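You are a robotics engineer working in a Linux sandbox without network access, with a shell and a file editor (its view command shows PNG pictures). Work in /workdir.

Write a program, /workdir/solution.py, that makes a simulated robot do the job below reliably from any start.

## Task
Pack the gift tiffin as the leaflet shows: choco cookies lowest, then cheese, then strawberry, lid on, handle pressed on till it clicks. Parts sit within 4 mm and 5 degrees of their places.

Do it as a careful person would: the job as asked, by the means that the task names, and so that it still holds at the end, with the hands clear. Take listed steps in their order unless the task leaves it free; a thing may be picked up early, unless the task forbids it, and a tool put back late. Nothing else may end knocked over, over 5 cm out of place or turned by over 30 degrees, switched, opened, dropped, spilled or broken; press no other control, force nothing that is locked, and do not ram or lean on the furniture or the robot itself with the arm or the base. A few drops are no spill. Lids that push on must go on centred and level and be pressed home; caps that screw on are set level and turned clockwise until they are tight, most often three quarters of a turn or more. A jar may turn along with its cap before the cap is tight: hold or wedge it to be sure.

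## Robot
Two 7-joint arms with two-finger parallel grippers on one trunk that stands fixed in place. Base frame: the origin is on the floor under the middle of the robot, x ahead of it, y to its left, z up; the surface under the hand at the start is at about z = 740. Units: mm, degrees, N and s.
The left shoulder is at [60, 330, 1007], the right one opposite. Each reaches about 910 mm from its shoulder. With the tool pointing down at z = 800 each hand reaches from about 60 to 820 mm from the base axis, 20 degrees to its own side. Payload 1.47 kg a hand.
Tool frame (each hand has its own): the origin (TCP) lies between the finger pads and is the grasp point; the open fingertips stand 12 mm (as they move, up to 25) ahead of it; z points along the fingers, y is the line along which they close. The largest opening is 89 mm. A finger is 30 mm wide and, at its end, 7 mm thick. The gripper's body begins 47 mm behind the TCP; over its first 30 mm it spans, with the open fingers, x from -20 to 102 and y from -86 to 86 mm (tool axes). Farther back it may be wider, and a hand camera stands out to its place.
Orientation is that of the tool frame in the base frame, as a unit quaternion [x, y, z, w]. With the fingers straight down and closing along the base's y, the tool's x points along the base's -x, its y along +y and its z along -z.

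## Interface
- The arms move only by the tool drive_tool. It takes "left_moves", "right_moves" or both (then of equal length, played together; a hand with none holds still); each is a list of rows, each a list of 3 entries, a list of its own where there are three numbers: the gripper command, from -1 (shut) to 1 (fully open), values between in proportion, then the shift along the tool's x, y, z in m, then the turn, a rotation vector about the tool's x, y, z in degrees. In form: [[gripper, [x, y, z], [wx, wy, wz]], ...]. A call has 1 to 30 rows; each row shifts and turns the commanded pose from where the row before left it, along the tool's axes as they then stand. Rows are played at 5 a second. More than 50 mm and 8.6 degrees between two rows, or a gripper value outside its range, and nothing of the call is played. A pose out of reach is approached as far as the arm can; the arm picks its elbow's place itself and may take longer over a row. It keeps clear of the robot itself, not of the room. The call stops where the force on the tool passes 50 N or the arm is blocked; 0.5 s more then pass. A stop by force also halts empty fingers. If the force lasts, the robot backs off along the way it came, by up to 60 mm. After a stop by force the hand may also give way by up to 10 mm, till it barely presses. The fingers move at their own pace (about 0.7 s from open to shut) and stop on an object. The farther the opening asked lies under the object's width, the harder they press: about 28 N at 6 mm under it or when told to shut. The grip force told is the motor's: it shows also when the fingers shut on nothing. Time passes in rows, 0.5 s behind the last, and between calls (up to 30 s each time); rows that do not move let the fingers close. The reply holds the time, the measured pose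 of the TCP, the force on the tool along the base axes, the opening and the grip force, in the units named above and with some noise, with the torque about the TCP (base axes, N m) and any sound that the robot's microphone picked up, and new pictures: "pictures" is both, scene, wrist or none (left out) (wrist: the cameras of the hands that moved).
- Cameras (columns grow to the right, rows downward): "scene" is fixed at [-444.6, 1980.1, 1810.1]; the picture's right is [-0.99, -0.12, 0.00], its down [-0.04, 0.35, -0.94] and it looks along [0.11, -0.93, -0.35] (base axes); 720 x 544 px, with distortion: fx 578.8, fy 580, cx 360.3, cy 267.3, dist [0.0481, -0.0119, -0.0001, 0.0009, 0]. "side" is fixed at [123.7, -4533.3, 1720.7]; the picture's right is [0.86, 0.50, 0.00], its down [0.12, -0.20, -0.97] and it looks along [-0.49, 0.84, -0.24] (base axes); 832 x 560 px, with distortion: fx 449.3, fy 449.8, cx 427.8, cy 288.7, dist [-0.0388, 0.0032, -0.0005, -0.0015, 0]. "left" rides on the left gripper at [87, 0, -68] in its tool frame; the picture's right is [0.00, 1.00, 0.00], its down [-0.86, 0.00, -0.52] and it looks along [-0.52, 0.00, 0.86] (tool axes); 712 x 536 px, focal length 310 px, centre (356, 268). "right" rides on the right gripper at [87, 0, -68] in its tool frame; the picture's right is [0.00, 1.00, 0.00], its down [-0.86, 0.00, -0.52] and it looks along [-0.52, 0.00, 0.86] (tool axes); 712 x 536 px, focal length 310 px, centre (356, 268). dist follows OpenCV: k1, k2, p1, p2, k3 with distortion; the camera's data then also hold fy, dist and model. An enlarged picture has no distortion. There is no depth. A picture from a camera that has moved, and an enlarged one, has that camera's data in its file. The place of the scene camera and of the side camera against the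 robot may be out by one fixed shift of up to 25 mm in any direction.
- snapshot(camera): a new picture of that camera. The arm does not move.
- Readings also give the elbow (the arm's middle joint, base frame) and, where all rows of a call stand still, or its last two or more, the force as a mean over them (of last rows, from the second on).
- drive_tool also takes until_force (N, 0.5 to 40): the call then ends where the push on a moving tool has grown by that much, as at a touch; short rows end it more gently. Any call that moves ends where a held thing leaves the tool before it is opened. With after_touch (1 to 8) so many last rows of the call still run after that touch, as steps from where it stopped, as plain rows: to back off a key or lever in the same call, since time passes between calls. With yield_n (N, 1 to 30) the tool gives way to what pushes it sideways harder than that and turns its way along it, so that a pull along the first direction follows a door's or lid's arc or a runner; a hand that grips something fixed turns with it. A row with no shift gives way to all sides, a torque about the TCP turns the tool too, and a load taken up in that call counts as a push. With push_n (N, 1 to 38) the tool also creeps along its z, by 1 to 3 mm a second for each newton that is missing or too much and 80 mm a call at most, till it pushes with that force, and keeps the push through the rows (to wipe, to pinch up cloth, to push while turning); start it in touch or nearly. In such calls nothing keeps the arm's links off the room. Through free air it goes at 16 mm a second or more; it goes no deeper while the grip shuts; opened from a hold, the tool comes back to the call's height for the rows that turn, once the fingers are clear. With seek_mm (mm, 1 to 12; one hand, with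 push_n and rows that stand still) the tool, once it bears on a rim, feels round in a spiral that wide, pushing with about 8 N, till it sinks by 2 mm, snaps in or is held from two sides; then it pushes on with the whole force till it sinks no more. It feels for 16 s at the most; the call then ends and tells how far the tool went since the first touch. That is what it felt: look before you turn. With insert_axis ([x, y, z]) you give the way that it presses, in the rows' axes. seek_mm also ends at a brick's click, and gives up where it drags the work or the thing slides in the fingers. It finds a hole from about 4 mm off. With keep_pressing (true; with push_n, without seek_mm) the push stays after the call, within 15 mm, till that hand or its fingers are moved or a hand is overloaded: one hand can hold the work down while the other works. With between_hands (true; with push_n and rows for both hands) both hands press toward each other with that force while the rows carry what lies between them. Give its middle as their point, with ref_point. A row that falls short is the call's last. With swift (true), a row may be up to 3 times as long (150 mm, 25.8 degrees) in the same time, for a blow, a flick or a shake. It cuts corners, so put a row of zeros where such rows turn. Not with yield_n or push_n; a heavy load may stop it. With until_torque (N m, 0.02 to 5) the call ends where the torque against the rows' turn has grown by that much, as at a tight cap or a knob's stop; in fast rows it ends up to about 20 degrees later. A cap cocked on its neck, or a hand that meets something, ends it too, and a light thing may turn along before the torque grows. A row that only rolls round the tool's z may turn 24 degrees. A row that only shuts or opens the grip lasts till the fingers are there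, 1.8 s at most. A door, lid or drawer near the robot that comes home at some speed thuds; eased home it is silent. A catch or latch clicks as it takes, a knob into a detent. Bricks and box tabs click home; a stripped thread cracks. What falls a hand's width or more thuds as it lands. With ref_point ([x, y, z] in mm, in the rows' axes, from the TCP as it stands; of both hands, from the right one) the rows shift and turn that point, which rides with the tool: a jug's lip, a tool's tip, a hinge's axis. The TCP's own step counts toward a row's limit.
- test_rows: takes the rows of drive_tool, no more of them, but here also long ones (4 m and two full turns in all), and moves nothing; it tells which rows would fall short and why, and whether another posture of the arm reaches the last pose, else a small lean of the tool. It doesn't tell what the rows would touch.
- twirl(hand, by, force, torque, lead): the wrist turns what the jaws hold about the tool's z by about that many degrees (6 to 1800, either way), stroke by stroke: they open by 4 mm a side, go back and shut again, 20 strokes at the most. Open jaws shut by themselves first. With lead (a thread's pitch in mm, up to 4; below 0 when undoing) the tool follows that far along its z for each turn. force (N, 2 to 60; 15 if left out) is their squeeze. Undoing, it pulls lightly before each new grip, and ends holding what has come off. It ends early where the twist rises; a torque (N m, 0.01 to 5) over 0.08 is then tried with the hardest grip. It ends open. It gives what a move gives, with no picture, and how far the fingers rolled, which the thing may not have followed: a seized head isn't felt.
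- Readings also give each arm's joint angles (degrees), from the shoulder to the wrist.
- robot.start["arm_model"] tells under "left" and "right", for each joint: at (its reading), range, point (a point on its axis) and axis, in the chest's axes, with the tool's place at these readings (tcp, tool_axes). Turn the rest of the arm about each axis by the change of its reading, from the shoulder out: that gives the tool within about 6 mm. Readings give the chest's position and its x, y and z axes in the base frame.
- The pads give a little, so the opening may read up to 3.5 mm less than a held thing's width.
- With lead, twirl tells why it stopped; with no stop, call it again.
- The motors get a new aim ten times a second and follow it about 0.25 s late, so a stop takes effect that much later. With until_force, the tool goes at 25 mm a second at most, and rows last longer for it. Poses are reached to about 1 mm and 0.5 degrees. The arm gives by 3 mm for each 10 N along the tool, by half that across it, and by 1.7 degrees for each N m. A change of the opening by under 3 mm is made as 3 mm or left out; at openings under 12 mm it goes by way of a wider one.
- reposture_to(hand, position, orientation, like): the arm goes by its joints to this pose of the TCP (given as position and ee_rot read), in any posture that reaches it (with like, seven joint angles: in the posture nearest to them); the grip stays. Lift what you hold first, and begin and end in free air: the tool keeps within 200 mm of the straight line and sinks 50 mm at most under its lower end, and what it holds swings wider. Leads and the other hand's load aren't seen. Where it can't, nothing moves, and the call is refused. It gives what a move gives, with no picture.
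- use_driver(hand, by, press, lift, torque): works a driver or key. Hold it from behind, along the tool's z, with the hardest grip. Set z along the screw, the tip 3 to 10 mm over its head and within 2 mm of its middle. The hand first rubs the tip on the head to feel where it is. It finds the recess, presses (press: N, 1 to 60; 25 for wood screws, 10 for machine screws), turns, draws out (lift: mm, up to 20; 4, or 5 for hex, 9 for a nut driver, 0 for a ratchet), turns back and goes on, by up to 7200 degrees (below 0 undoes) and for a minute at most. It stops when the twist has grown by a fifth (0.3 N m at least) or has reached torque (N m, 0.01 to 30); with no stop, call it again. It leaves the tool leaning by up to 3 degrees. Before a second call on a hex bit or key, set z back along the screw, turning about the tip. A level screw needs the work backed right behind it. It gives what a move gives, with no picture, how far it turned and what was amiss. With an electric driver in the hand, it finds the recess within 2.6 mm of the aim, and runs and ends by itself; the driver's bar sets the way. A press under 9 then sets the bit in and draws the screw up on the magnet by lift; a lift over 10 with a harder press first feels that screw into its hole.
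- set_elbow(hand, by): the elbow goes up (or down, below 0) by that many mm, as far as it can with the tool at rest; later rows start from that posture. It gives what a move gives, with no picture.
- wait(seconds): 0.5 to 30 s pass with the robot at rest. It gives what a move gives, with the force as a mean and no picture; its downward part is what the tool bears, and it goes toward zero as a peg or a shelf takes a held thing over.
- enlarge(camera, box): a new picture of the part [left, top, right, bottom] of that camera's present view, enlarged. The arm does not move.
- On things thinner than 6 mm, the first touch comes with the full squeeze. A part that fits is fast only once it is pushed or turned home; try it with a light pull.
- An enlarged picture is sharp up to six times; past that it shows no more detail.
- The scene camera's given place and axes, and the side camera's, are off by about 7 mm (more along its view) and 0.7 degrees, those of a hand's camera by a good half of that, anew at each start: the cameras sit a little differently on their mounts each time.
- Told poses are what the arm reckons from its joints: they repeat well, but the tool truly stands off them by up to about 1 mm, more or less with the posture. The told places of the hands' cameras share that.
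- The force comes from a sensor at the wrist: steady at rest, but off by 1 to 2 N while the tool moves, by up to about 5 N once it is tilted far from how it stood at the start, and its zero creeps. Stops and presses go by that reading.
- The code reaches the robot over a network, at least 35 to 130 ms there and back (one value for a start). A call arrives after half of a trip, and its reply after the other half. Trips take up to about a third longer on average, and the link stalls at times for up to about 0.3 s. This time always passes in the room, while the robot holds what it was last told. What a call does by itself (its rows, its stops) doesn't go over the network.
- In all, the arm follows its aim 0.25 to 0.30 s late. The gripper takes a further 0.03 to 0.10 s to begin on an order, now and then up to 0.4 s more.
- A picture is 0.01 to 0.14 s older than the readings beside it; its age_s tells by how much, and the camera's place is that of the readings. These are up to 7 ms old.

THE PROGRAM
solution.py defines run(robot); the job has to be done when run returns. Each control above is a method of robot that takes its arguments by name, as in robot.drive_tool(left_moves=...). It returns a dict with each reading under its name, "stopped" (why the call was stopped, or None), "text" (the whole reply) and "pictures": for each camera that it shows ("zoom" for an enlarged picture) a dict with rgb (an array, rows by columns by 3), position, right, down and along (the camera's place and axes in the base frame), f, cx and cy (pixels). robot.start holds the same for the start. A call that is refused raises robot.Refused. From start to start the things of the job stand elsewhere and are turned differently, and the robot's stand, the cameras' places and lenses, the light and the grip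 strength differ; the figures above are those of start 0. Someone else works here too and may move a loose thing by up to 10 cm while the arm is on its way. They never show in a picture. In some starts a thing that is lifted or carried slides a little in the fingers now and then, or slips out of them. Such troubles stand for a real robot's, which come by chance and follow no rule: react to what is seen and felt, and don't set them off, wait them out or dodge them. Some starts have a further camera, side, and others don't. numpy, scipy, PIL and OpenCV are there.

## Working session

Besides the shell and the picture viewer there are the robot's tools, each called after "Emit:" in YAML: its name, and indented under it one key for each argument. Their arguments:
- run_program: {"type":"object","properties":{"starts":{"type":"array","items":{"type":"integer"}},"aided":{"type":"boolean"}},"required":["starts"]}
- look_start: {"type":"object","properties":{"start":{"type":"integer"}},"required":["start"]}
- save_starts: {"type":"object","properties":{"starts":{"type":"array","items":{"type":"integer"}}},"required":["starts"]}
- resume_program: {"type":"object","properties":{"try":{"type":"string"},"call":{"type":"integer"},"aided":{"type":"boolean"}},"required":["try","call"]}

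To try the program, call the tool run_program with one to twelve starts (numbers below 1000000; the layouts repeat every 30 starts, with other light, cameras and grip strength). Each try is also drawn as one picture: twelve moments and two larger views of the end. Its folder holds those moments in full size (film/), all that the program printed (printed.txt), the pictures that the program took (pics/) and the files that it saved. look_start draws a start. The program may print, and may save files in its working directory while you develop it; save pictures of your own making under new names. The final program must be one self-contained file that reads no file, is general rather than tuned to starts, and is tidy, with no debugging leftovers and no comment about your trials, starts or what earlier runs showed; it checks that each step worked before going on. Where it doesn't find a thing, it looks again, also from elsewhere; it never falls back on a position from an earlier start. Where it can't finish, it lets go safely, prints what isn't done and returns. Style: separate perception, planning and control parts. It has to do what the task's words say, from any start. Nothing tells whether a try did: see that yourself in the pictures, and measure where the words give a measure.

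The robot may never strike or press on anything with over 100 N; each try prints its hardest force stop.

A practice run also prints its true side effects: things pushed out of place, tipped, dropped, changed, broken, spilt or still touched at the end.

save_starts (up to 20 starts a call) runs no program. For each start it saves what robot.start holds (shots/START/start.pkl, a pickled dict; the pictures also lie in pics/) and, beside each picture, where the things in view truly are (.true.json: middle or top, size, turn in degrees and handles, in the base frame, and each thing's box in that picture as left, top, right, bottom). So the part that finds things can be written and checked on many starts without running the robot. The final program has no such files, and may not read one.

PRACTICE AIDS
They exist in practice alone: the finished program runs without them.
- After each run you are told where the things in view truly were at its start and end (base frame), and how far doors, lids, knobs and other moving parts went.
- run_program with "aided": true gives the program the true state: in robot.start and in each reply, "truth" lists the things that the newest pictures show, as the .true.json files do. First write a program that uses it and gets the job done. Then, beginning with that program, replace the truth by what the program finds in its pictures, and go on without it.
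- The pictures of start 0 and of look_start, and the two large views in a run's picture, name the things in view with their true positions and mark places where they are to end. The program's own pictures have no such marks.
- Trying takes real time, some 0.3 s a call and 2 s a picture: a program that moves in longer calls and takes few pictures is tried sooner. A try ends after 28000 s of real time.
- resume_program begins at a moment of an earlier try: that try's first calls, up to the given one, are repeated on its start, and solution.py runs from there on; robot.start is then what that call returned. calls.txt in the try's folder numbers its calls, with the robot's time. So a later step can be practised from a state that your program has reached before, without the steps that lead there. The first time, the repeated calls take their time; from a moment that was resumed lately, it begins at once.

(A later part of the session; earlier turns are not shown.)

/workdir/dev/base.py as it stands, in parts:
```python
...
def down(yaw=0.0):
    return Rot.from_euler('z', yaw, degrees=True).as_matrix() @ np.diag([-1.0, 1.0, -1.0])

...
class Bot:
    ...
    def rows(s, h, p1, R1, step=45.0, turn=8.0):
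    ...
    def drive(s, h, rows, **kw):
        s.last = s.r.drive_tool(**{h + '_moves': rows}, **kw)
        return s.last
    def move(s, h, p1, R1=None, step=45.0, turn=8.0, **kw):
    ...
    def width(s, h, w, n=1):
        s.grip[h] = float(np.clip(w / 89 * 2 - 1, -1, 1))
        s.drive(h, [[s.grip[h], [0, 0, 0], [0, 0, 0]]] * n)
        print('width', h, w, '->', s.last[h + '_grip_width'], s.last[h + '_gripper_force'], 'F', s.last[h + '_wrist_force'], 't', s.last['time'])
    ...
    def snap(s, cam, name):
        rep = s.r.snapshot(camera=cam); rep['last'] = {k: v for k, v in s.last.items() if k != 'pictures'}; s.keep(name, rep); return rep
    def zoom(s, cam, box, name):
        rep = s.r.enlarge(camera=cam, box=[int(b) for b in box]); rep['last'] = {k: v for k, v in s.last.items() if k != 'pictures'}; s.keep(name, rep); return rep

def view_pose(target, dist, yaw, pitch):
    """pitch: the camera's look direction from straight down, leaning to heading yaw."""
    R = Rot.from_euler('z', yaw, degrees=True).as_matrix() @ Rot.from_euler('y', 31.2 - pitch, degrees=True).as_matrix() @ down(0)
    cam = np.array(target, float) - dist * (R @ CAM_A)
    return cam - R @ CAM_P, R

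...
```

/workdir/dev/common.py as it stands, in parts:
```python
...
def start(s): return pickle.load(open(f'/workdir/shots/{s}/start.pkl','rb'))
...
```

```bash
cd /workdir/runs/004_start0 && ls . pics film | head -100; head -c 4500 printed.txt; cat calls.txt | head -20
```

```text
.:
calls.txt
cookie_a_w.pkl
cookie_a_z.pkl
cookie_b_w.pkl
cookie_b_z.pkl
film
film.png
frame_a_w.pkl
frame_a_z.pkl
frame_b_w.pkl
frame_b_z.pkl
handle_a_w.pkl
handle_a_z.pkl
handle_b_w.pkl
handle_b_z.pkl
leaf0.pkl
leaf1.pkl
leaf2.pkl
leaf3.pkl
lid_a_w.pkl
lid_a_z.pkl
pics
printed.txt
solution.py
tin_a_w.pkl
tin_a_z.pkl
tin_b_w.pkl
tin_b_z.pkl
tin_c_w.pkl
tin_c_z.pkl

film:
00_0s.png
01_6s.png
02_6s.png
03_12s.png
04_18s.png
05_18s.png
06_23s.png
07_23s.png
08_30s.png
09_37s.png
10_37s.png
11_37s.png

pics:
000_left.json
000_left.png
000_right.json
000_right.png
000_scene.json
000_scene.png
000_side.json
000_side.png
002_left.json
002_left.png
003_zoom.json
003_zoom.png
005_left.json
005_left.png
006_zoom.json
006_zoom.png
009_left.json
009_left.png
010_zoom.json
010_zoom.png
012_left.json
012_left.png
013_zoom.json
013_zoom.png
017_left.json
017_left.png
018_zoom.json
018_zoom.png
020_left.json
020_left.png
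021_zoom.json
021_zoom.png
024_left.json
024_left.png
025_zoom.json
025_zoom.png
029_right.json
029_right.png
030_zoom.json
030_zoom.png
032_right.json
032_right.png
033_zoom.json
033_zoom.png
035_right.json
035_right.png
036_zoom.json
036_zoom.png
039_right.json
039_right.png
040_zoom.json
040_zoom.png
043_right.json
[{'name': 'tiffin carrier frame', 'centre': [353.0, 150.0, 820.0], 'size': [134.0, 100.0, 161.0], 'yaw': -178.0, 'tilt': 0, 'foot_top_z': [740.0, 901.0]}, {'name': 'enamel tin', 'centre': [490.0, 246.0, 762.0], 'size': [136.0, 92.0, 45.0], 'yaw': 93.0, 'tilt': 0, 'foot_top_z': [740.0, 785.0]}, {'name': 'choco cookie stack', 'centre': [374.0, -258.0, 754.0], 'size': [54.0, 54.0, 28.0], 'yaw': -168.0, 'tilt': 0, 'foot_top_z': [740.0, 768.0]}, {'name': 'enamel tin', 'centre': [558.0, 488.0, 762.0], 'size': [136.0, 92.0, 45.0], 'yaw': 46.0, 'tilt': 0, 'foot_top_z': [740.0, 785.0]}, {'name': 'cheese cookie stack', 'centre': [367.0, -171.0, 754.0], 'size': [54.0, 54.0, 28.0], 'yaw': 161.0, 'tilt': 0, 'foot_top_z': [740.0, 768.0]}, {'name': 'enamel tin', 'centre': [337.0, 336.0, 762.0], 'size': [136.0, 92.0, 45.0], 'yaw': 41.0, 'tilt': 0, 'foot_top_z': [740.0, 785.0]}, {'name': 'strawberry cookie stack', 'centre': [561.0, -25.0, 754.0], 'size': [54.0, 54.0, 28.0], 'yaw': -60.0, 'tilt': 0, 'foot_top_z': [740.0, 768.0]}, {'name': 'enamel lid', 'centre': [500.0, 93.0, 756.0], 'size': [94.0, 94.0, 33.0], 'yaw': -177.0, 'tilt': 0, 'foot_top_z': [740.0, 773.0]}, {'name': 'carrying handle', 'centre': [508.0, -225.0, 756.0], 'size': [127.0, 18.0, 67.0], 'yaw': -173.0, 'tilt': 73, 'foot_top_z': [738.0, 774.0]}, {'name': 'handle rest', 'centre': [541.0, -181.0, 752.0], 'size': [150.0, 60.0, 25.0], 'yaw': -106.0, 'tilt': 0, 'foot_top_z': [740.0, 765.0]}, {'name': 'tiffin leaflet',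 'centre': [759.0, 240.0, 873.0], 'size': [420.0, 193.0, 265.0], 'yaw': -90.0, 'tilt': 0, 'foot_top_z': [740.0, 1005.0]}]
move left [ 500.  240. 1120.] err [ 0.  -0.6 -0.1] [ 0.    0.   -0.34] None t 1.5 F [0.0, 0.0, 0.0] w 88.8 [75.0, -9.7, -57.3, 97.1, -8.1, 88.2, -161.9]
dict_keys(['stopped', 'text', 'taken', 'truth', 'pictures', 'last']) taken
dict_keys(['stopped', 'text', '1.60 times; it has an f, cx and cy of its own', 'truth', 'pictures', 'last']) 1.60 times; it has an f, cx and cy of its own {'position': array([ 413.2,  240.9, 1187.9]), 'right': array([0.0034, 1.    , 0.0014]), 'down': array([ 0.8545, -0.0035,  0.5194]), 'along': array([ 5.194e-01, -6.000e-04, -8.546e-01]), 'f': 493.9, 'cx': 357.6, 'cy': 108.5, 'age_s': 0.09} (536, 712, 3)
move left [ 488.6  240.  1099.3] err [-0.2  0.2  0.2] [ 0.12 -0.03  0.4 ] None t 3.4 F [-0.4, 0.2, -0.6] w 88.8 [60.0, -39.8, -33.9, 134.7, -45.4, 54.9, -133.8]
move left [392.1 150.  996.7] err [ 0.1 -0.2  0.3] [-0.28 -0.1  -0.16] None t 6.2 F [0.2, -0.8, 0.7] w 88.8 [77.2, 10.2, -60.3, 105.0, 16.9, 100.4, -166.8]
move left [331.2 273.6 976.4] err [  3.9 -10.6   2.7] [2.97 3.31 5.91] None t 9.5 F [0.2, 0.1, -0.2] w 88.8 [112.6, -115.8, -40.5, 143.8, -61.2, 123.8, -175.4]
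move left [ 450.  300. 1000.] err [ 0.3  0.4 -0.3] [-0.23  0.34  0.23] None t 12.3 F [-0.1, -0.1, -0.2] w 88.8 [112.2, -85.7, -54.2, 120.5, -65.5, 117.6, -119.5]
move left [529.1 246.  956.7] err [-0.  -0.3  0.2] [ 0.47 -0.1  -0.01] None t 13.9 F [0.4, -0.5, 0.3] w 88.8 [144.2, -77.8, -75.6, 73.3, -57.0, 129.3, -127.5]
move left [501.2 488.  857.5] err [ 0.1  0.2 -0.1] [-0.02 -0.1   0.11] None t 16.2 F [-0.4, 0.0, -0.2] w 88.8 [70.6, -96.4, -79.9, 139.2, -98.3, 80.5, -150.6]
move left [568.6 488.  855.5] err [ 0.4  0.7 -0.7] [-0.46  0.16  0.04] None t 18.0 F [0.5, -0.1, 0.5] w 88.8 [110.0, -80.6, -83.5, 91.9, -75.3, 106.4, -156.1]
move left [ 450.  450. 1000.] err [-0.5 -1.3 -0.9] [ 0.57 -0.11  0.  ] None t 20.1 F [0.2, -0.4, -0.1] w 88.8 [87.8, -77.8, -58.7, 119.0, -63.2, 110.2, -145.0]
move right [ 547.2 -225.   852.7] err [-0.5  0.3  1. ] [0.28 0.12 0.16] None t 23.1 F [0.0, 0.0, -0.4] w 88.8 [153.7, -52.0, -125.5, 80.1, -26.7, 96.7, -149.8]
move right [ 483.  -293.7  855. ] err [16.5 20.6 -0.6] [ -9.48  13.03 -17.93] None t 26.8 F [0.1, 0.2, -0.1] w 88.8 [113.7, -115.7, -64.9, 126.2, -91.4, 114.9, -175.4]
move right [ 352.1 -318.3  838.3] err [141.7  45.   16.1] [-13.69  15.03 -17.64] None t 27.9 F [0.3, 0.3, 0.0] w 88.8 [112.6, -116.2, -65.2, 127.9, -91.3, 114.8, -175.1]
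move right [ 406.2 -171.   832.7] err [-0.3 -0.4  0.1] [0.03 0.01 0.11] None t 30.4 F [0.3, -0.1, -0.2] w 88.8 [132.3, -93.8, -80.7, 111.8, -60.0, 112.0, -107.8]
move right [ 500. -150.  950.] err [ 0.1 -0.3  1.4] [ 0.3   0.17 -0.1 ] None t 33.0 F [-0.1, -0.1, -0.2] w 88.8 [138.0, -87.4, -63.4, 110.2, -77.2, 113.6, -168.3]
move right [500.   11.5 848.3] err [   0.  -105.    65.6] [-18.49   5.   -19.15] None t 34.4 F [-0.1, 0.1, 0.0] w 88.8 [142.3, -101.9, -61.9, 115.0, -88.5, 1 1.5 s drive_tool
2 1.6 s snapshot
3 1.7 s enlarge
4 3.4 s drive_tool
5 3.5 s snapshot
6 3.6 s enlarge
7 6.2 s drive_tool
8 6.3 s snapshot
9 6.4 s enlarge
10 9.5 s drive_tool
11 9.6 s snapshot
12 9.7 s enlarge
13 12.3 s drive_tool
14 13.9 s drive_tool
15 14.0 s snapshot
16 14.1 s enlarge
17 16.2 s drive_tool
18 16.3 s snapshot
19 16.4 s enlarge
20 18.0 s drive_tool
```

View /workdir/runs/004_start0/film.png

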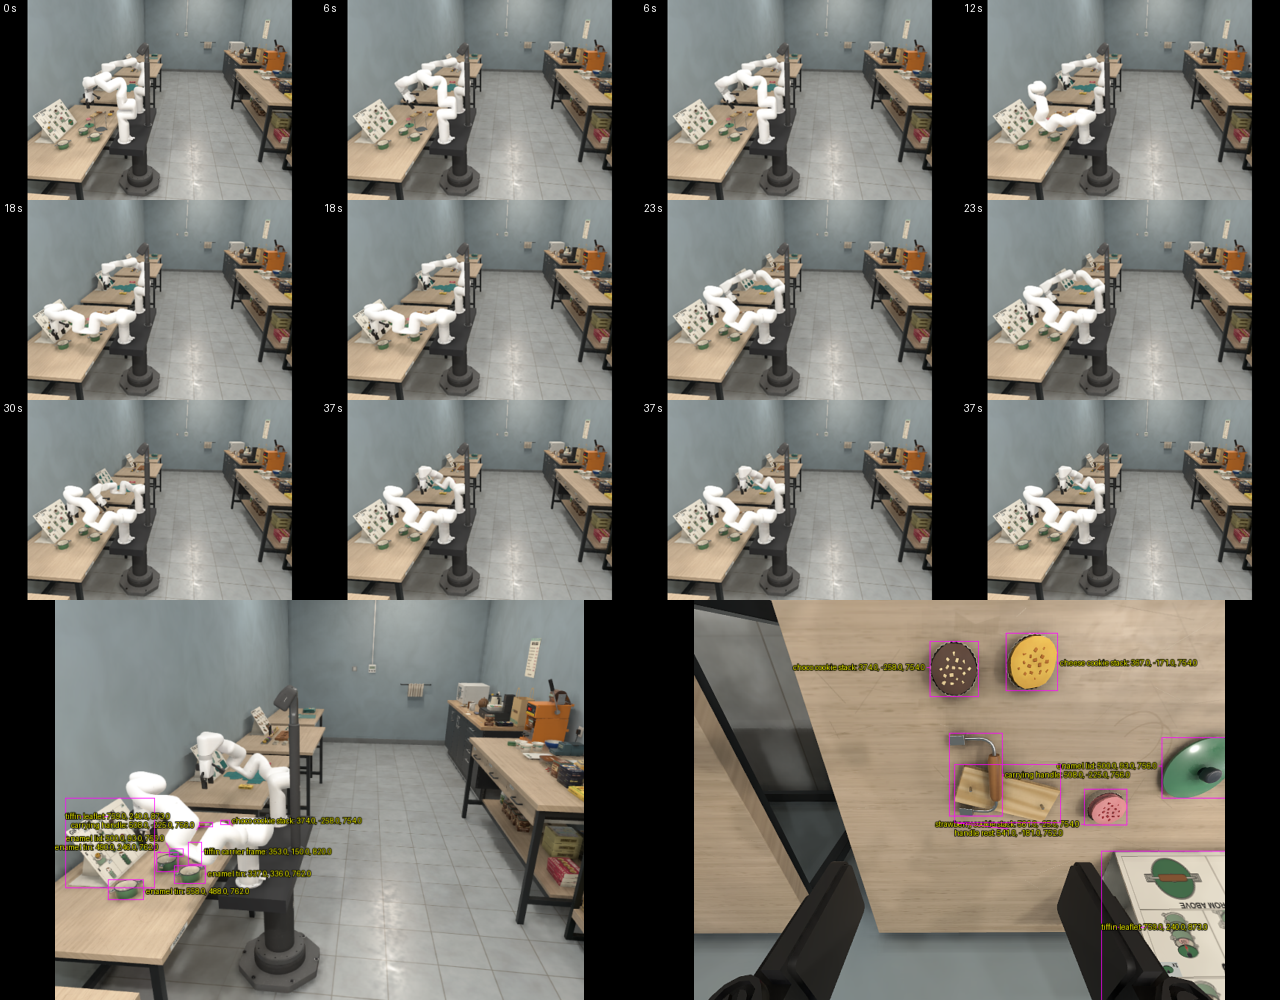

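```bash
cd /workdir && cat > dev/tile.py <<'EOF'
import sys,pickle,cv2,numpy as np
# usage: tile.py out cols scale files...
out,cols,scale=sys.argv[1],int(sys.argv[2]),float(sys.argv[3])
ims=[]
for f in sys.argv[4:]:
    rot=f.endswith('@'); f=f.rstrip('@')
    if f.endswith('.pkl'):
        d=pickle.load(open(f,'rb')); im=list(d['pictures'].values())[0]['rgb'][...,::-1].copy()
    else: im=cv2.imread(f)
    if rot: im=im[::-1,::-1].copy()
    im=cv2.resize(im,None,fx=scale,fy=scale,interpolation=cv2.INTER_AREA if scale<1 else cv2.INTER_CUBIC)
    cv2.putText(im,'/'.join(f.split('/')[-3:])[-40:],(3,15),0,0.45,(0,0,255),1)
    ims.append(im)
H=max(i.shape[0] for i in ims); W=max(i.shape[1] for i in ims)
ims=[cv2.copyMakeBorder(i,0,H-i.shape[0],0,W-i.shape[1],0) for i in ims]
while len(ims)%cols: ims.append(np.zeros_like(ims[0]))
cv2.imwrite(out,np.vstack([np.hstack(ims[i:i+cols]) for i in range(0,len(ims),cols)]))
EOF
R=runs/004_start0; python3 dev/tile.py dev/a.png 2 1 $R/leaf2.pkl@ $R/leaf3.pkl@ $R/frame_a_z.pkl $R/frame_b_z.pkl@;  python3 dev/tile.py dev/b.png 2 1 $R/tin_a_z.pkl $R/tin_b_z.pkl@ $R/tin_c_z.pkl@ $R/handle_a_z.pkl; python3 dev/tile.py dev/c.png 2 1 $R/handle_b_w.pkl@ $R/handle_b_z.pkl@ $R/cookie_b_z.pkl $R/lid_a_w.pkl@
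```

```text
(no output)
```

View /workdir/dev/a.png

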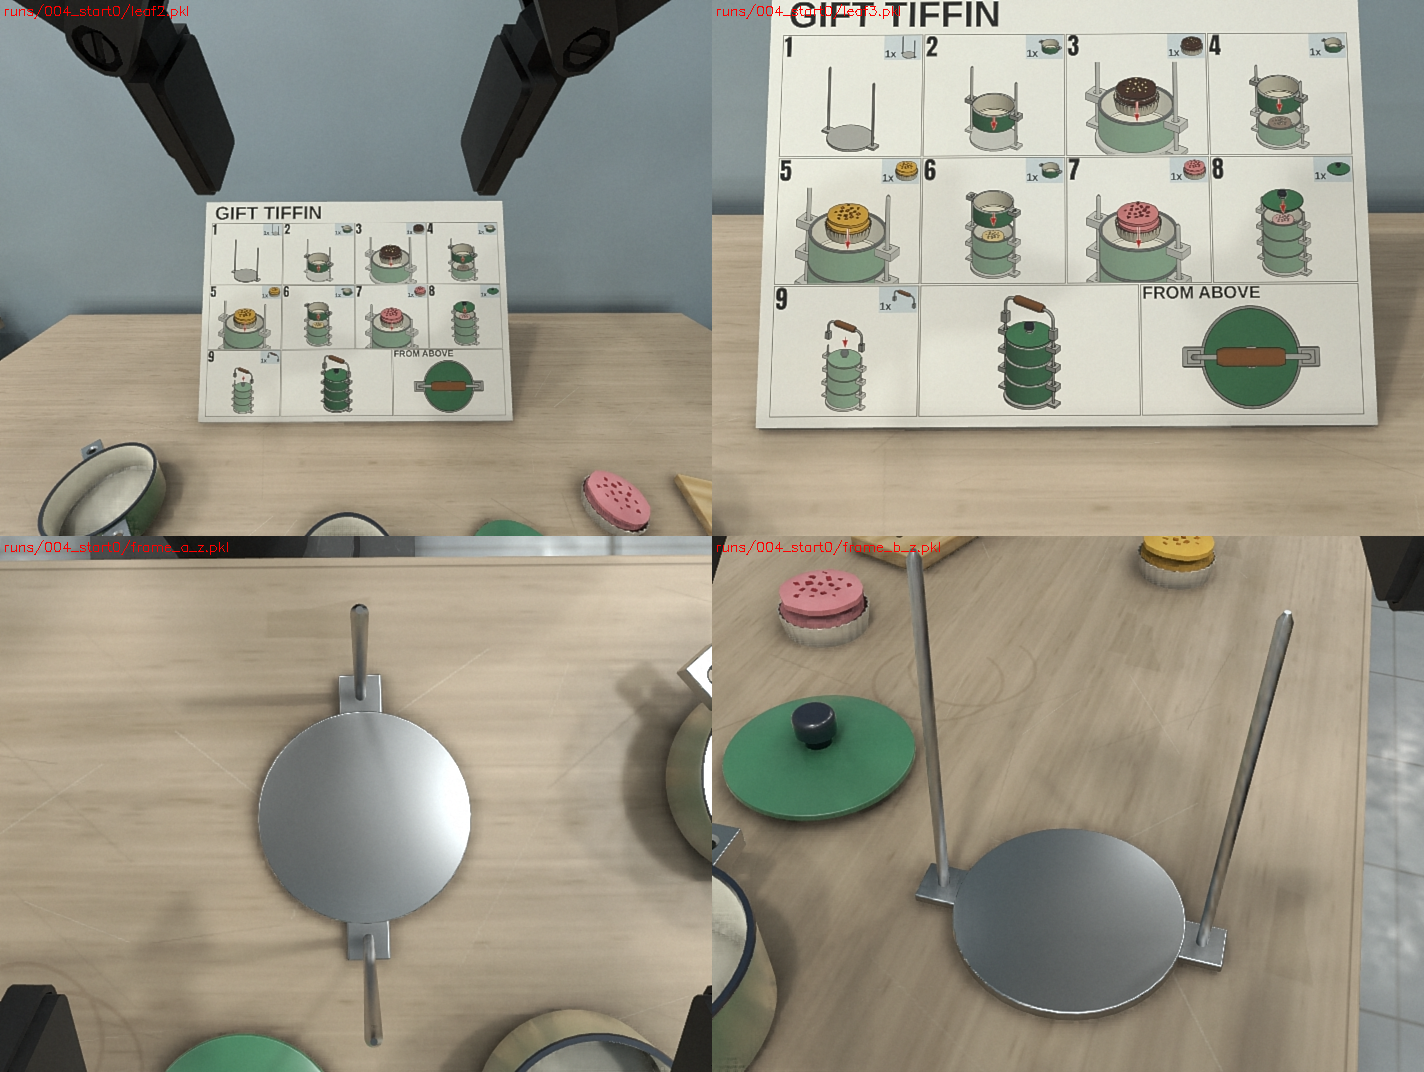

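View /workdir/dev/b.png

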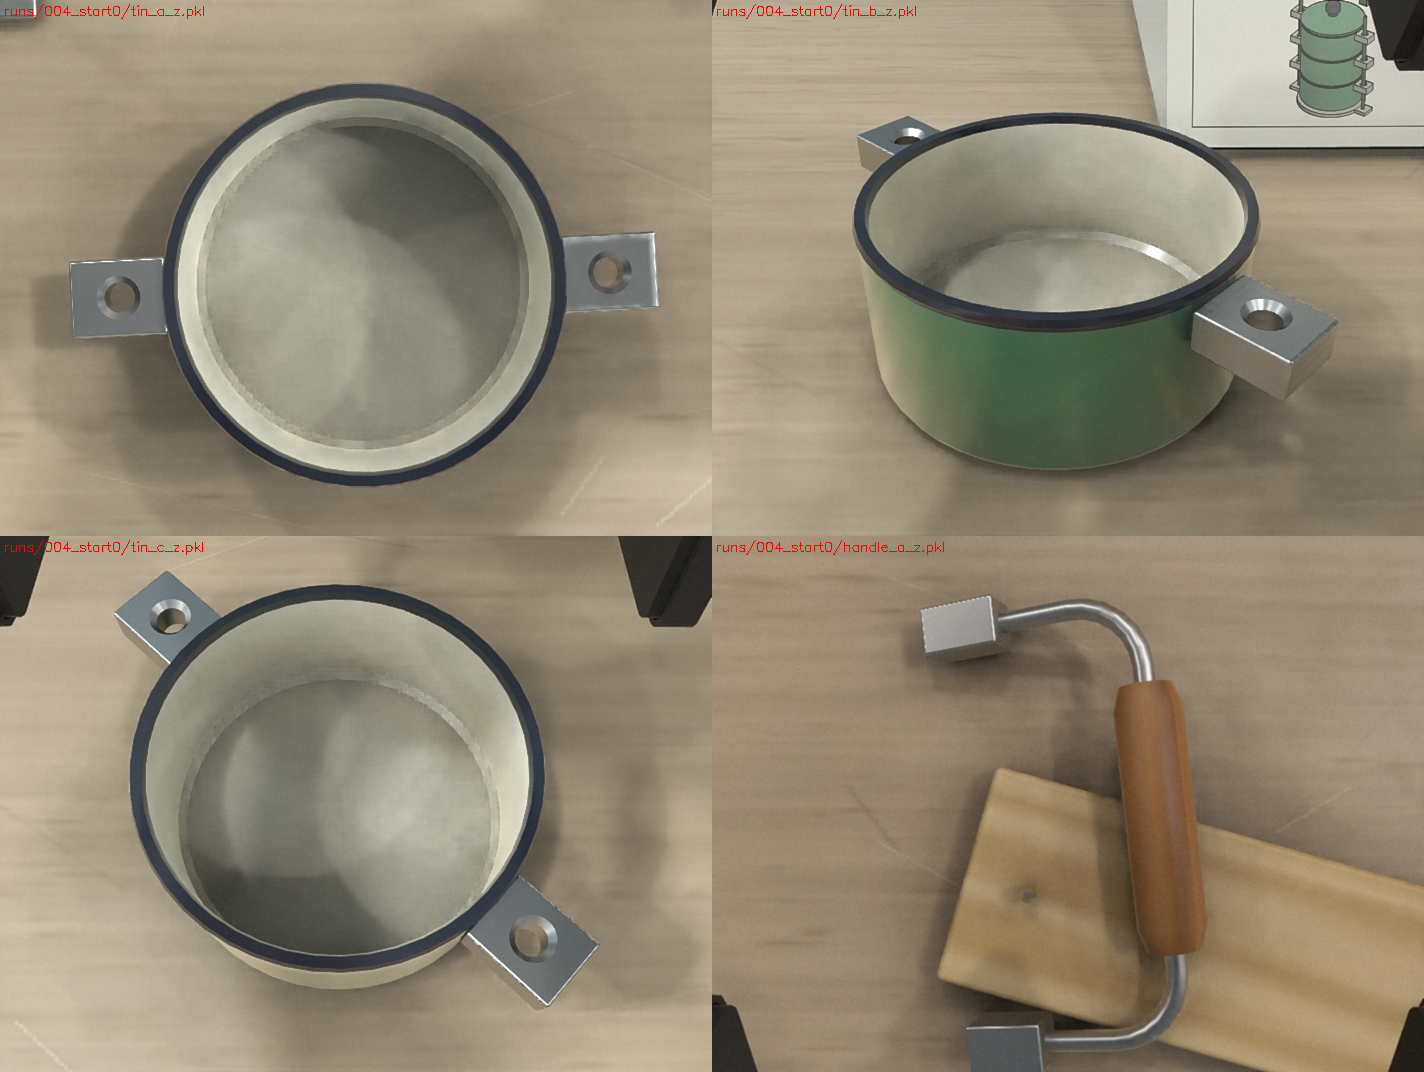

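View /workdir/dev/c.png

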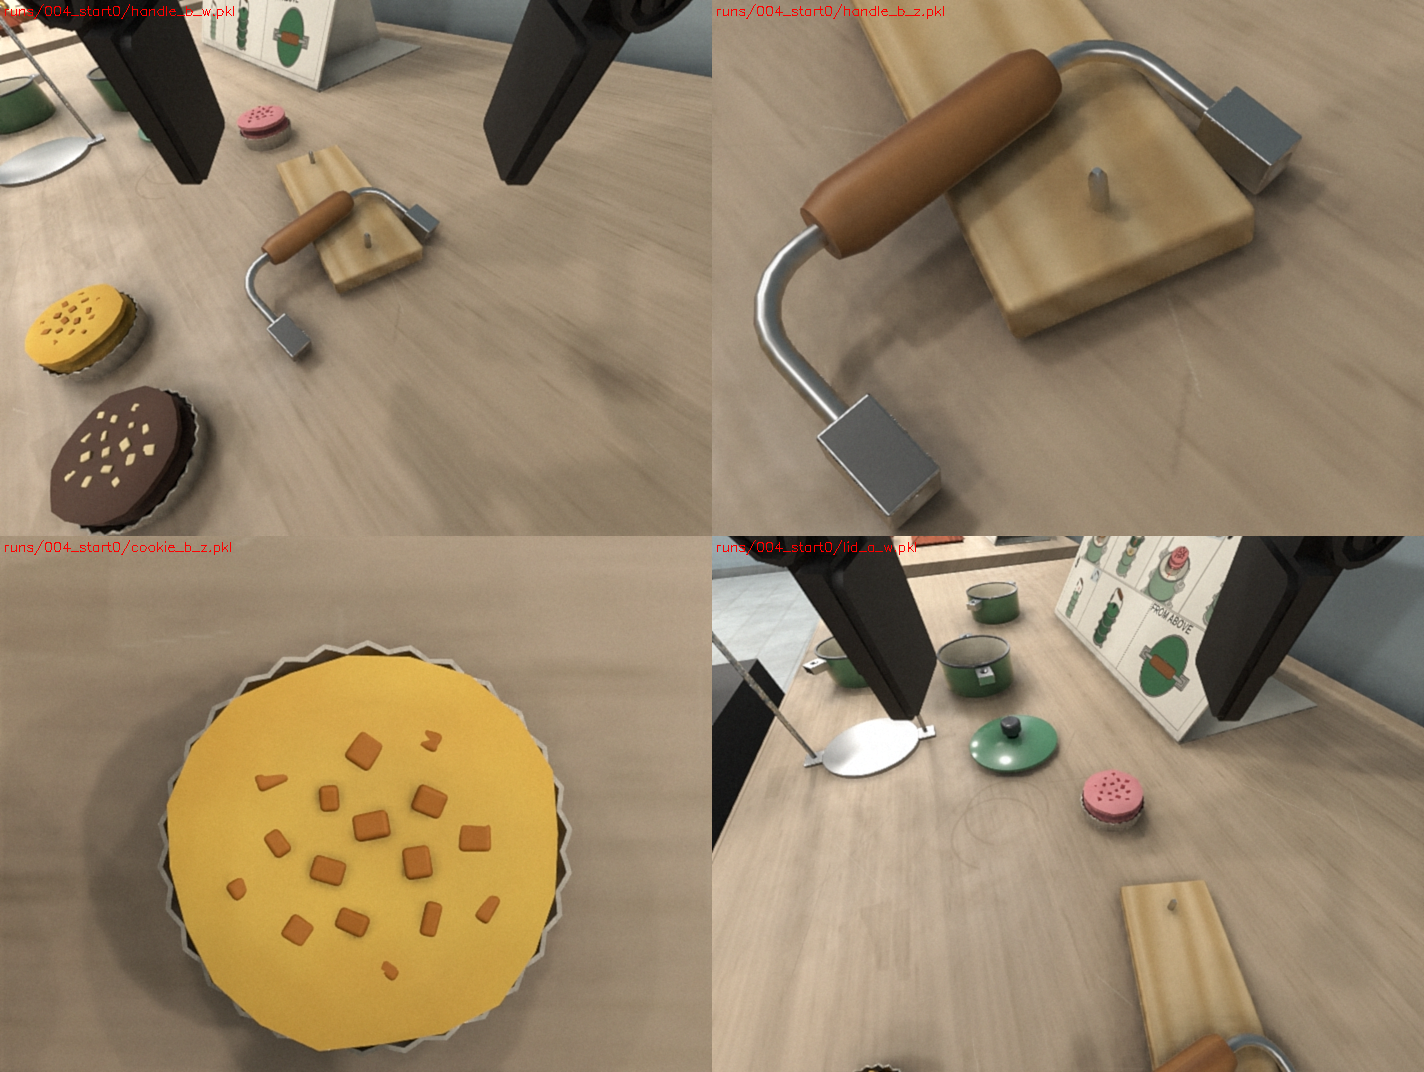

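```bash
cd /workdir && cat > dev/e2.py <<'EOF'

def run(robot):
    b = Bot(robot)
    b.move('left', [450, 120, 1050], down(0))
    p, R = view_pose([450, 120, 1130], 400, 90, 90)
    print(robot.test_rows(right_moves=b.rows('right', p, R, 500, 90))['text'])
    b.last = robot.reposture_to(hand='right', position=list(p), orientation=list(Rot.from_matrix(R).as_quat()))
    print(b.last['text'])
    box = [356 - 130, 268 - 98, 356 + 130, 268 + 98]
    b.zoom('right', box, 'g_0')
    b.move('left', [450, 120, 1050], down(45))
    b.zoom('right', box, 'g_45')
    b.move('left', [450, 120, 1050], down(90))
    b.zoom('right', box, 'g_90')
    b.snap('left', 'f_89')
    b.width('left', 54)
    b.zoom('right', box, 'g_90_54')
    b.zoom('right', [356 - 50, 268 + 20, 356 + 50, 268 + 95], 'g_90_54z')
    b.snap('left', 'f_54')
    b.width('left', 0)
    b.zoom('right', box, 'g_90_0')
    b.zoom('right', [356 - 50, 268 + 20, 356 + 50, 268 + 95], 'g_90_0z')
    b.snap('left', 'f_0')
    b.width('left', 20)
    b.move('left', [450, 120, 1050], down(180))
    b.zoom('right', box, 'g_180')
    b.zoom('right', [356 - 50, 268 + 20, 356 + 50, 268 + 95], 'g_180z')
    b.move('left', [450, 120, 1050], down(270))
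    b.zoom('right', box, 'g_270')
    b.move('left', [450, 120, 1050], down(180))
    b.width('left', 56)
    R = Rot.from_euler('x', -90, degrees=True).as_matrix() @ down(180)
    r = robot.test_rows(left_moves=b.rows('left', np.array([450, 60, 1130.]), R, 500, 90)); print(r)
    b.move('left', [450, 60, 1130], R)
    b.zoom('right', box, 'g_front')
    b.snap('right', 'g_front_w')
    b.snap('scene', 'scene')
    print(b.last['text'])
EOF
cat dev/base.py dev/e2.py > solution.py
```

```text
(no output)
```

Emit:
run_program:
  starts: [0]

```text
start 0: the program ran to its end; ended at 29 s after 30 calls; force stops 0; side effects: none; picture: runs/005_start0/film.png
truly, at the start (base frame, mm): tiffin carrier frame middle [353.0, 150.0, 820.0], turned -178.0 degrees; enamel tin middle [490.0, 246.0, 762.0], turned 93.0 degrees; choco cookie stack middle [374.0, -258.0, 754.0], turned -168.0 degrees; enamel tin middle [558.0, 488.0, 762.0], turned 46.0 degrees; cheese cookie stack middle [367.0, -171.0, 754.0], turned 161.0 degrees; enamel tin middle [337.0, 336.0, 762.0], turned 41.0 degrees; strawberry cookie stack middle [561.0, -25.0, 754.0], turned -60.0 degrees; enamel lid middle [500.0, 93.0, 756.0], turned -177.0 degrees; carrying handle middle [508.0, -225.0, 756.0], turned -173.0 degrees; handle rest middle [541.0, -181.0, 752.0], turned -106.0 degrees; tiffin leaflet middle [759.0, 240.0, 873.0], turned -90.0 degrees
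truly, at the end (base frame, mm): tiffin carrier frame middle [353.0, 150.0, 820.0], turned -178.0 degrees; enamel tin middle [490.0, 246.0, 762.0], turned 93.0 degrees; choco cookie stack middle [374.0, -258.0, 754.0], turned -168.0 degrees; enamel tin middle [558.0, 488.0, 762.0], turned 46.0 degrees; cheese cookie stack middle [367.0, -171.0, 754.0], turned 161.0 degrees; enamel tin middle [337.0, 336.0, 762.0], turned 41.0 degrees; strawberry cookie stack middle [561.0, -25.0, 754.0], turned -60.0 degrees; enamel lid middle [500.0, 93.0, 756.0], turned -177.0 degrees; carrying handle middle [508.0, -225.0, 756.0], turned -173.0 degrees; handle rest middle [541.0, -181.0, 752.0], turned -106.0 degrees
les: [80.0, -10.9, -47.4, 110.9, -8.1, 76.7, -145.2]
left_elbow: [95.0, 357.0, 1301.0]
right_position: [450.3, -176.2, 1168.6]
right_ee_rot: [0.617, -0.616, -0.347, -0.346]
right_wrist_force: [0.2, 0.1, 0.1]
right_moment: [-0.02, 0.01, 0.03]
right_grip_width: 88.8
right_gripper_force: 0.0
right_joint angles: [-16.9, -16.1, 6.9, 117.0, 59.2, 93.3, 75.1]
right_elbow: [31.9, -314.8, 1302.9]
chest position: [-0.1, -0.0, 1006.9]
chest axes: [[1.0, 0.0, 0.0], [0.0, 1.0, 0.0], [0.0, 0.0, 1.0]]
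move left [ 450.  120. 1050.] err [0.8 0.1 0.1] [ 0.19 -0.17  0.28] None t 8.6 F [-0.1, -0.2, -0.2] w 88.8 [73.3, -9.6, -41.4, 110.9, -6.7, 76.4, -100.9]
move left [ 450.  120. 1050.] err [ 0.  -0.6 -0.4] [-0.16  0.    0.  ] None t 10.6 F [0.2, 0.0, -0.3] w 88.8 [67.5, -8.9, -36.3, 111.1, -5.3, 76.2, -57.2]
width left 54 -> 54.1 0.1 F [0.0, 0.0, -0.1] t 12.0
width left 0 -> 0.0 22.4 F [0.0, 0.0, -0.1] t 13.6
width left 20 -> 20.0 0.0 F [0.0, 0.0, -0.2] t 15.0
move left [ 450.  120. 1050.] err [ 0.1 -0.1 -0.4] [-0.11  0.11  0.23] None t 18.0 F [-0.1, -0.2, -0.1] w 20.0 [60.3, -8.2, -29.8, 111.1, -4.1, 76.2, 31.9]
move left [ 450.  120. 1050.] err [ 0.6  0.3 -0.3] [0. 0. 0.] None t 21.3 F [0.0, -0.2, -0.2] w 20.0 [56.2, -7.9, -26.0, 111.0, -3.6, 76.1, 121.2]
move left [ 450.  120. 1050.] err [-0.7 -0.6  0.2] [ 0.11 -0.23 -0.34] None t 24.4 F [-0.1, -0.3, -0.1] w 20.0 [63.7, -8.8, -32.6, 111.2, -5.1, 76.1, 32.3]
width left 56 -> 56.0 0.1 F [-0.1, -0.3, -0.2] t 25.7
{'stopped': None, 'text': 'every row is in reach', 'every row is in reach': '', 'pictures': {}}
move left [ 450.   60. 1130.] err [ 0.4 -0.6 -0.2] [-0.16  0.24 -0.08] None t 28.8 F [1.6, 0.3, -0.3] w 56.0 [91.9, -45.9, -69.3, 136.0, 65.0, 45.0, -27.3]
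time: 28.8
left_position: [450.4, 59.4, 1129.8]
left_ee_rot: [0.706, 0.001, -0.002, 0.708]
left_wrist_force: [1.6, 0.3, -0.3]
left_moment: [-0.03, 0.0, -0.25]
left_grip_width: 56.0
left_gripper_force: 0.1
left_joint angles: [91.9, -45.9, -69.3, 136.0, 65.0, 45.0, -27.3]
left_elbow: [116.0, 525.9, 1223.9]
right_position: [450.2, -176.2, 1168.6]
right_ee_rot: [0.617, -0.616, -0.347, -0.346]
right_wrist_force: [0.2, 0.1, -0.1]
right_moment: [0.0, 0.0, 0.02]
right_grip_width: 88.8
right_gripper_force: 0.1
right_joint angles: [-16.9, -16.2, 6.9, 117.1, 59.2, 93.3, 75.0]
right_elbow: [31.9, -314.8, 1302.9]
left joints allow a turn about the tool's z of: [230.0, -200.0]
chest position: [0.0, -0.0, 1006.9]
chest axes: [[1.0, 0.0, -0.0001], [0.0, 1.0, 0.0], [0.0001, 0.0, 1.0]]
```

```bash
cd /workdir; R=runs/005_start0; head -c 900 $R/printed.txt; python3 dev/tile.py dev/a.png 2 1 $R/g_0.pkl@ $R/g_90.pkl@ $R/g_90_54.pkl@ $R/g_90_0.pkl@;  python3 dev/tile.py dev/b.png 2 1 $R/g_270.pkl@ $R/g_front.pkl@ $R/g_90_54z.pkl@ $R/g_180z.pkl@; python3 dev/tile.py dev/c.png 3 0.7 $R/f_89.pkl $R/f_54.pkl $R/f_0.pkl
```

```text
move left [ 450.  120. 1050.] err [-0.4 -0.1  0.2] [-0.11  0.11 -0.11] None t 1.3 F [-0.3, 0.2, -0.3] w 88.8 [80.0, -10.9, -47.3, 110.9, -8.1, 76.7, -145.1]
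right hand would fall short: row 2 (row 2: joint 2, 7 at its end (1 is at the shoulder); short by 35.0 mm and 20.0 degrees; another posture of the arm reaches the last pose)
time: 6.7
left_position: [449.6, 120.0, 1049.9]
left_ee_rot: [0.002, 1.0, -0.001, -0.001]
left_wrist_force: [0.0, -0.2, -0.1]
left_moment: [0.03, 0.0, 0.0]
left_grip_width: 88.8
left_gripper_force: 0.1
left_joint angles: [80.0, -10.9, -47.4, 110.9, -8.1, 76.7, -145.2]
left_elbow: [95.0, 357.0, 1301.0]
right_position: [450.3, -176.2, 1168.6]
right_ee_rot: [0.617, -0.616, -0.347, -0.346]
right_wrist_force: [0.2, 0.1, 0.1]
right_moment: [-0.02, 0.01, 0.03]
right_grip_width: 88.8
right_gripper_force: 0.0
right_joint angles: [-16.9, -16.1, 6.9, 117.0, 59.2, 93.3, 75.1
```

View /workdir/dev/a.png

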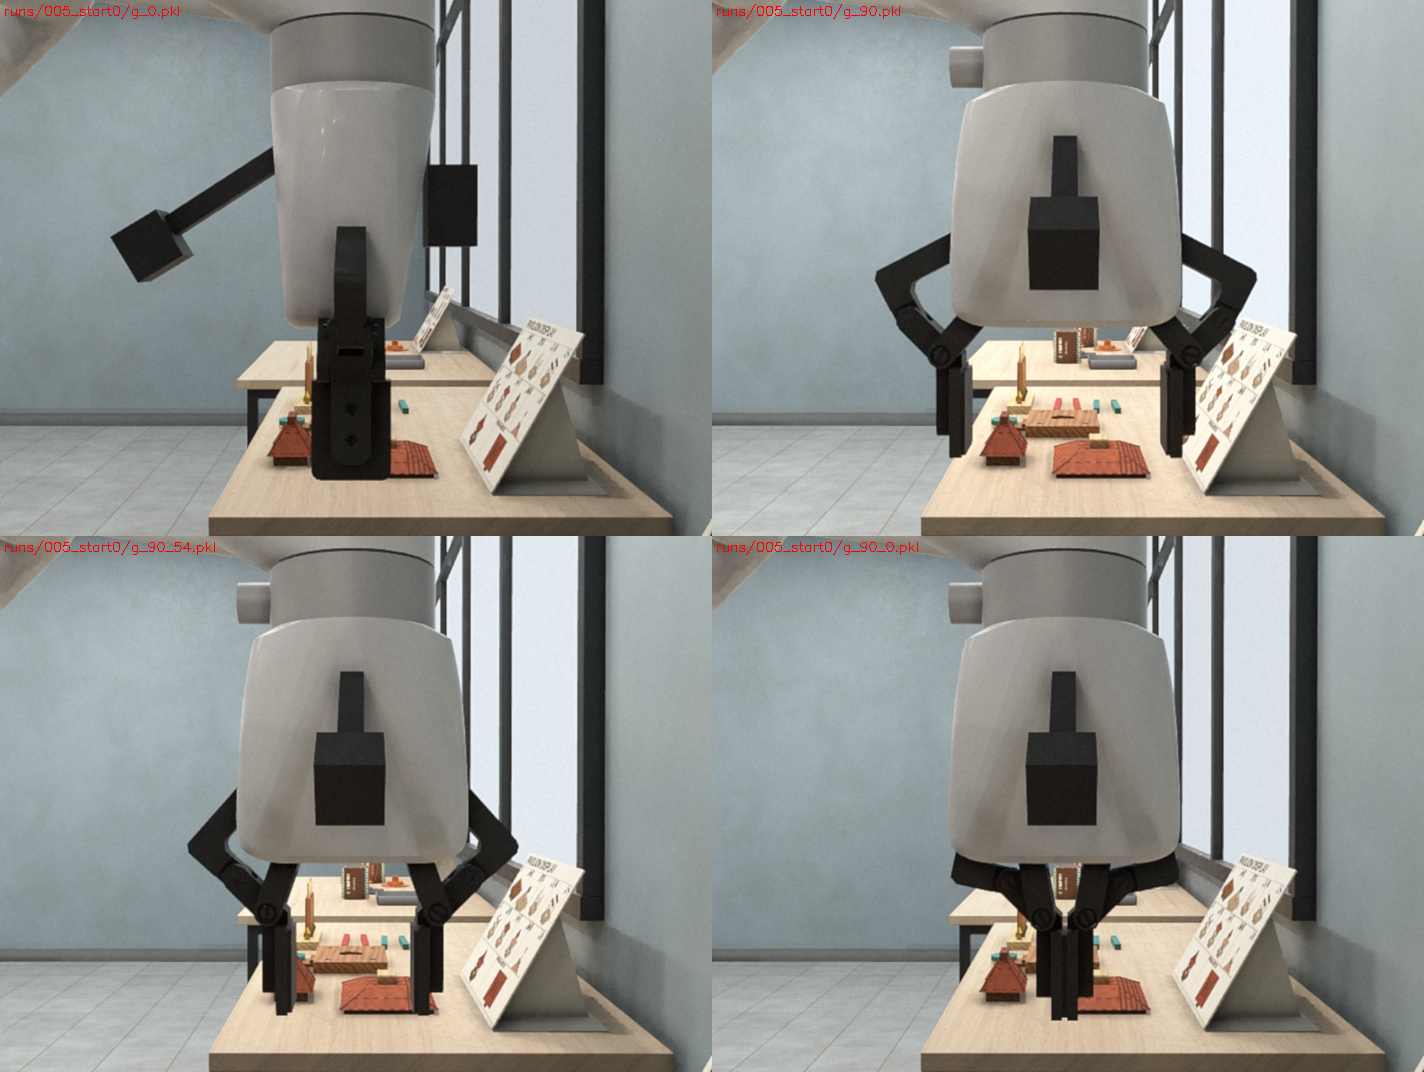

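View /workdir/dev/b.png

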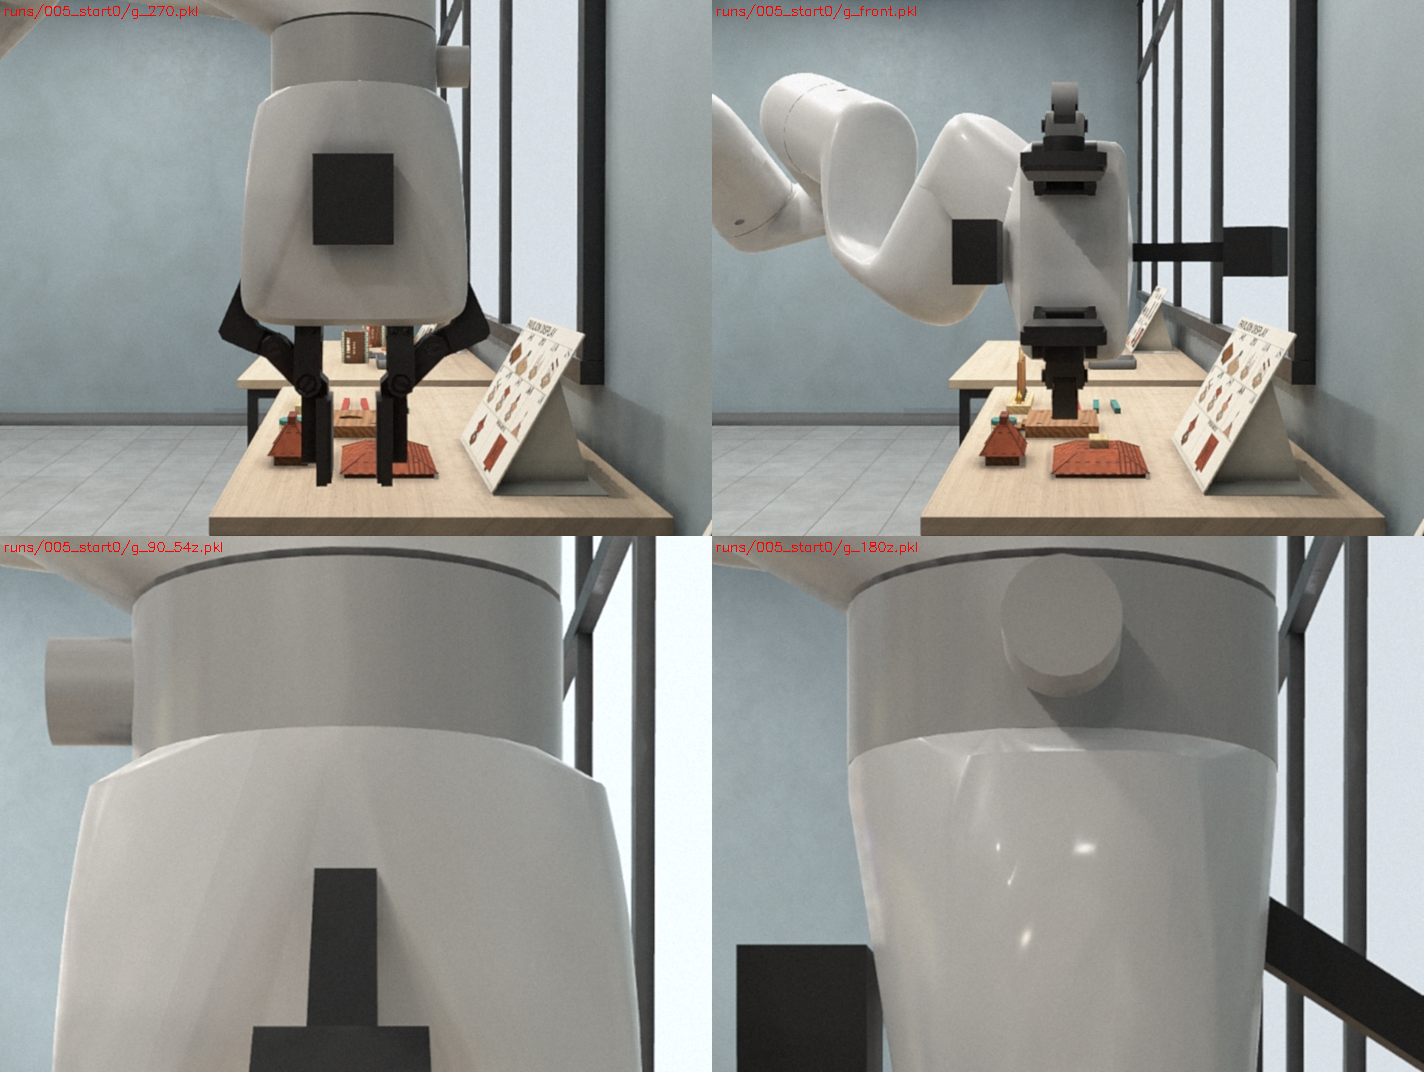

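View /workdir/dev/c.png

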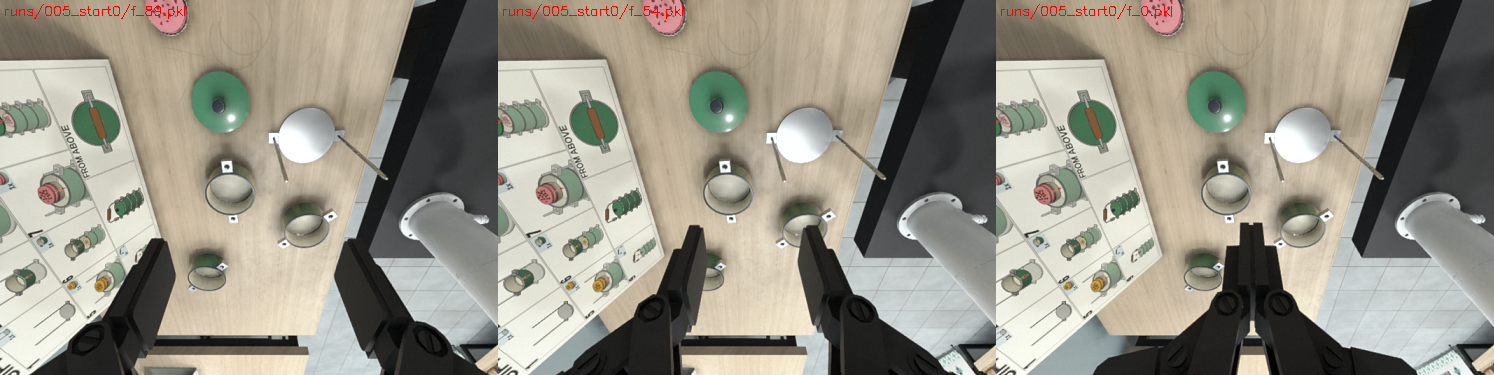

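```bash
cd /workdir && cat > dev/e3.py <<'EOF'

def run(robot):
    b = Bot(robot)
    T = robot.start['truth']
    get = lambda n: [t for t in T if n in t['name']]
    def show(rep, names):
        for t in rep.get('truth', []):
            if any(n in t['name'] for n in names): print('    TRUE', t['name'], t['centre'], t['yaw'], t['tilt'], t['foot_top_z'])
    fr = get('frame')[0]; fc = np.array(fr['centre'][:2]); fy = fr['yaw'] % 180
    h = 'left'
    b.move('right', [350, -520, 1050], down(0))
    b.move(h, [450, 250, 1000], down(60))
    for i in range(3): b.move(h, [450, 250, 1000], down(60))
    for i in range(3):
        b.drive(h, [[1, [0, 0, 0], [0, 0, 0]]]); print(b.last['left_position'], b.last['left_ee_rot'])
    def go(xy, z, yaw, **kw):
        return b.move(h, [xy[0], xy[1], z], down(yaw), **kw)
    for k, (tin, ck) in enumerate(zip(get('enamel tin'), ['choco', 'cheese', 'straw'])):
        ty = tin['yaw'] % 180; tc = np.array(tin['centre'][:2])
        off = lambda yaw: 42.7 * down(yaw)[:2, 1]
        go(tc + off(ty), 980, ty)
        b.width(h, 30)
        go(tc + off(ty), 830, ty); go(tc + off(ty), 785, ty)
        b.width(h, 0, 2)
        show(b.snap(h, f'tin{k}_a'), ['tin'])
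        go(tc + off(ty), 970, ty)
        show(b.snap(h, f'tin{k}_b'), ['tin'])
        go(fc + off(fy), 970, fy)
        go(fc + off(fy), 920, fy); go(fc + off(fy), 920, fy)
        show(b.snap(h, f'tin{k}_c'), ['tin', 'frame'])
        go(fc + off(fy), 785, fy, until_force=5)
        show(b.snap(h, f'tin{k}_d'), ['tin', 'frame'])
        b.width(h, 20)
        go(fc + off(fy), 980, fy)
        show(b.snap(h, f'tin{k}_e'), ['tin', 'frame'])
        cc = np.array(get(ck)[0]['centre'][:2])
        b.width(h, 75)
        go(cc, 950, 0); go(cc, 820, 0); go(cc, 740 + 10 + 21.5, 0)
        b.width(h, 56); b.width(h, 53); b.width(h, 50)
        show(b.snap(h, f'ck{k}_a'), [ck])
        go(cc, 960, 0)
        show(b.snap(h, f'ck{k}_b'), [ck])
        go(fc, 960, fy + 36); go(fc, 960, fy + 36)
        go(fc, 760, fy + 36, until_force=4)
        show(b.snap(h, f'ck{k}_c'), [ck, 'frame'])
        b.width(h, 58)
        show(b.snap(h, f'ck{k}_d'), [ck, 'frame'])
        go(fc, 980, fy + 36)
        show(b.snap(h, f'ck{k}_e'), [ck, 'frame', 'tin'])
    lc = np.array(get('lid')[0]['centre'][:2])
    b.width(h, 45)
    go(lc, 980, 90); go(lc, 820, 90); go(lc, 740 + 19 + 25, 90, until_force=4)
    b.width(h, 0, 2)
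    show(b.snap(h, 'lid_a'), ['lid'])
    go(lc, 970, 90); go(fc, 970, 90); go(fc, 970, 90)
    show(b.snap(h, 'lid_b'), ['lid'])
    go(fc, 890, 90, until_force=5)
    show(b.snap(h, 'lid_c'), ['lid'])
    b.drive(h, [[-1, [0, 0, 0], [0, 0, 0]]] * 10, push_n=20); print(b.last['text'])
    b.width(h, 45)
    go(fc, 1020, 90)
    show(b.snap(h, 'lid_d'), ['lid', 'tin', 'cookie'])
EOF
cat dev/base.py dev/e3.py > solution.py
```

```text
(no output)
```

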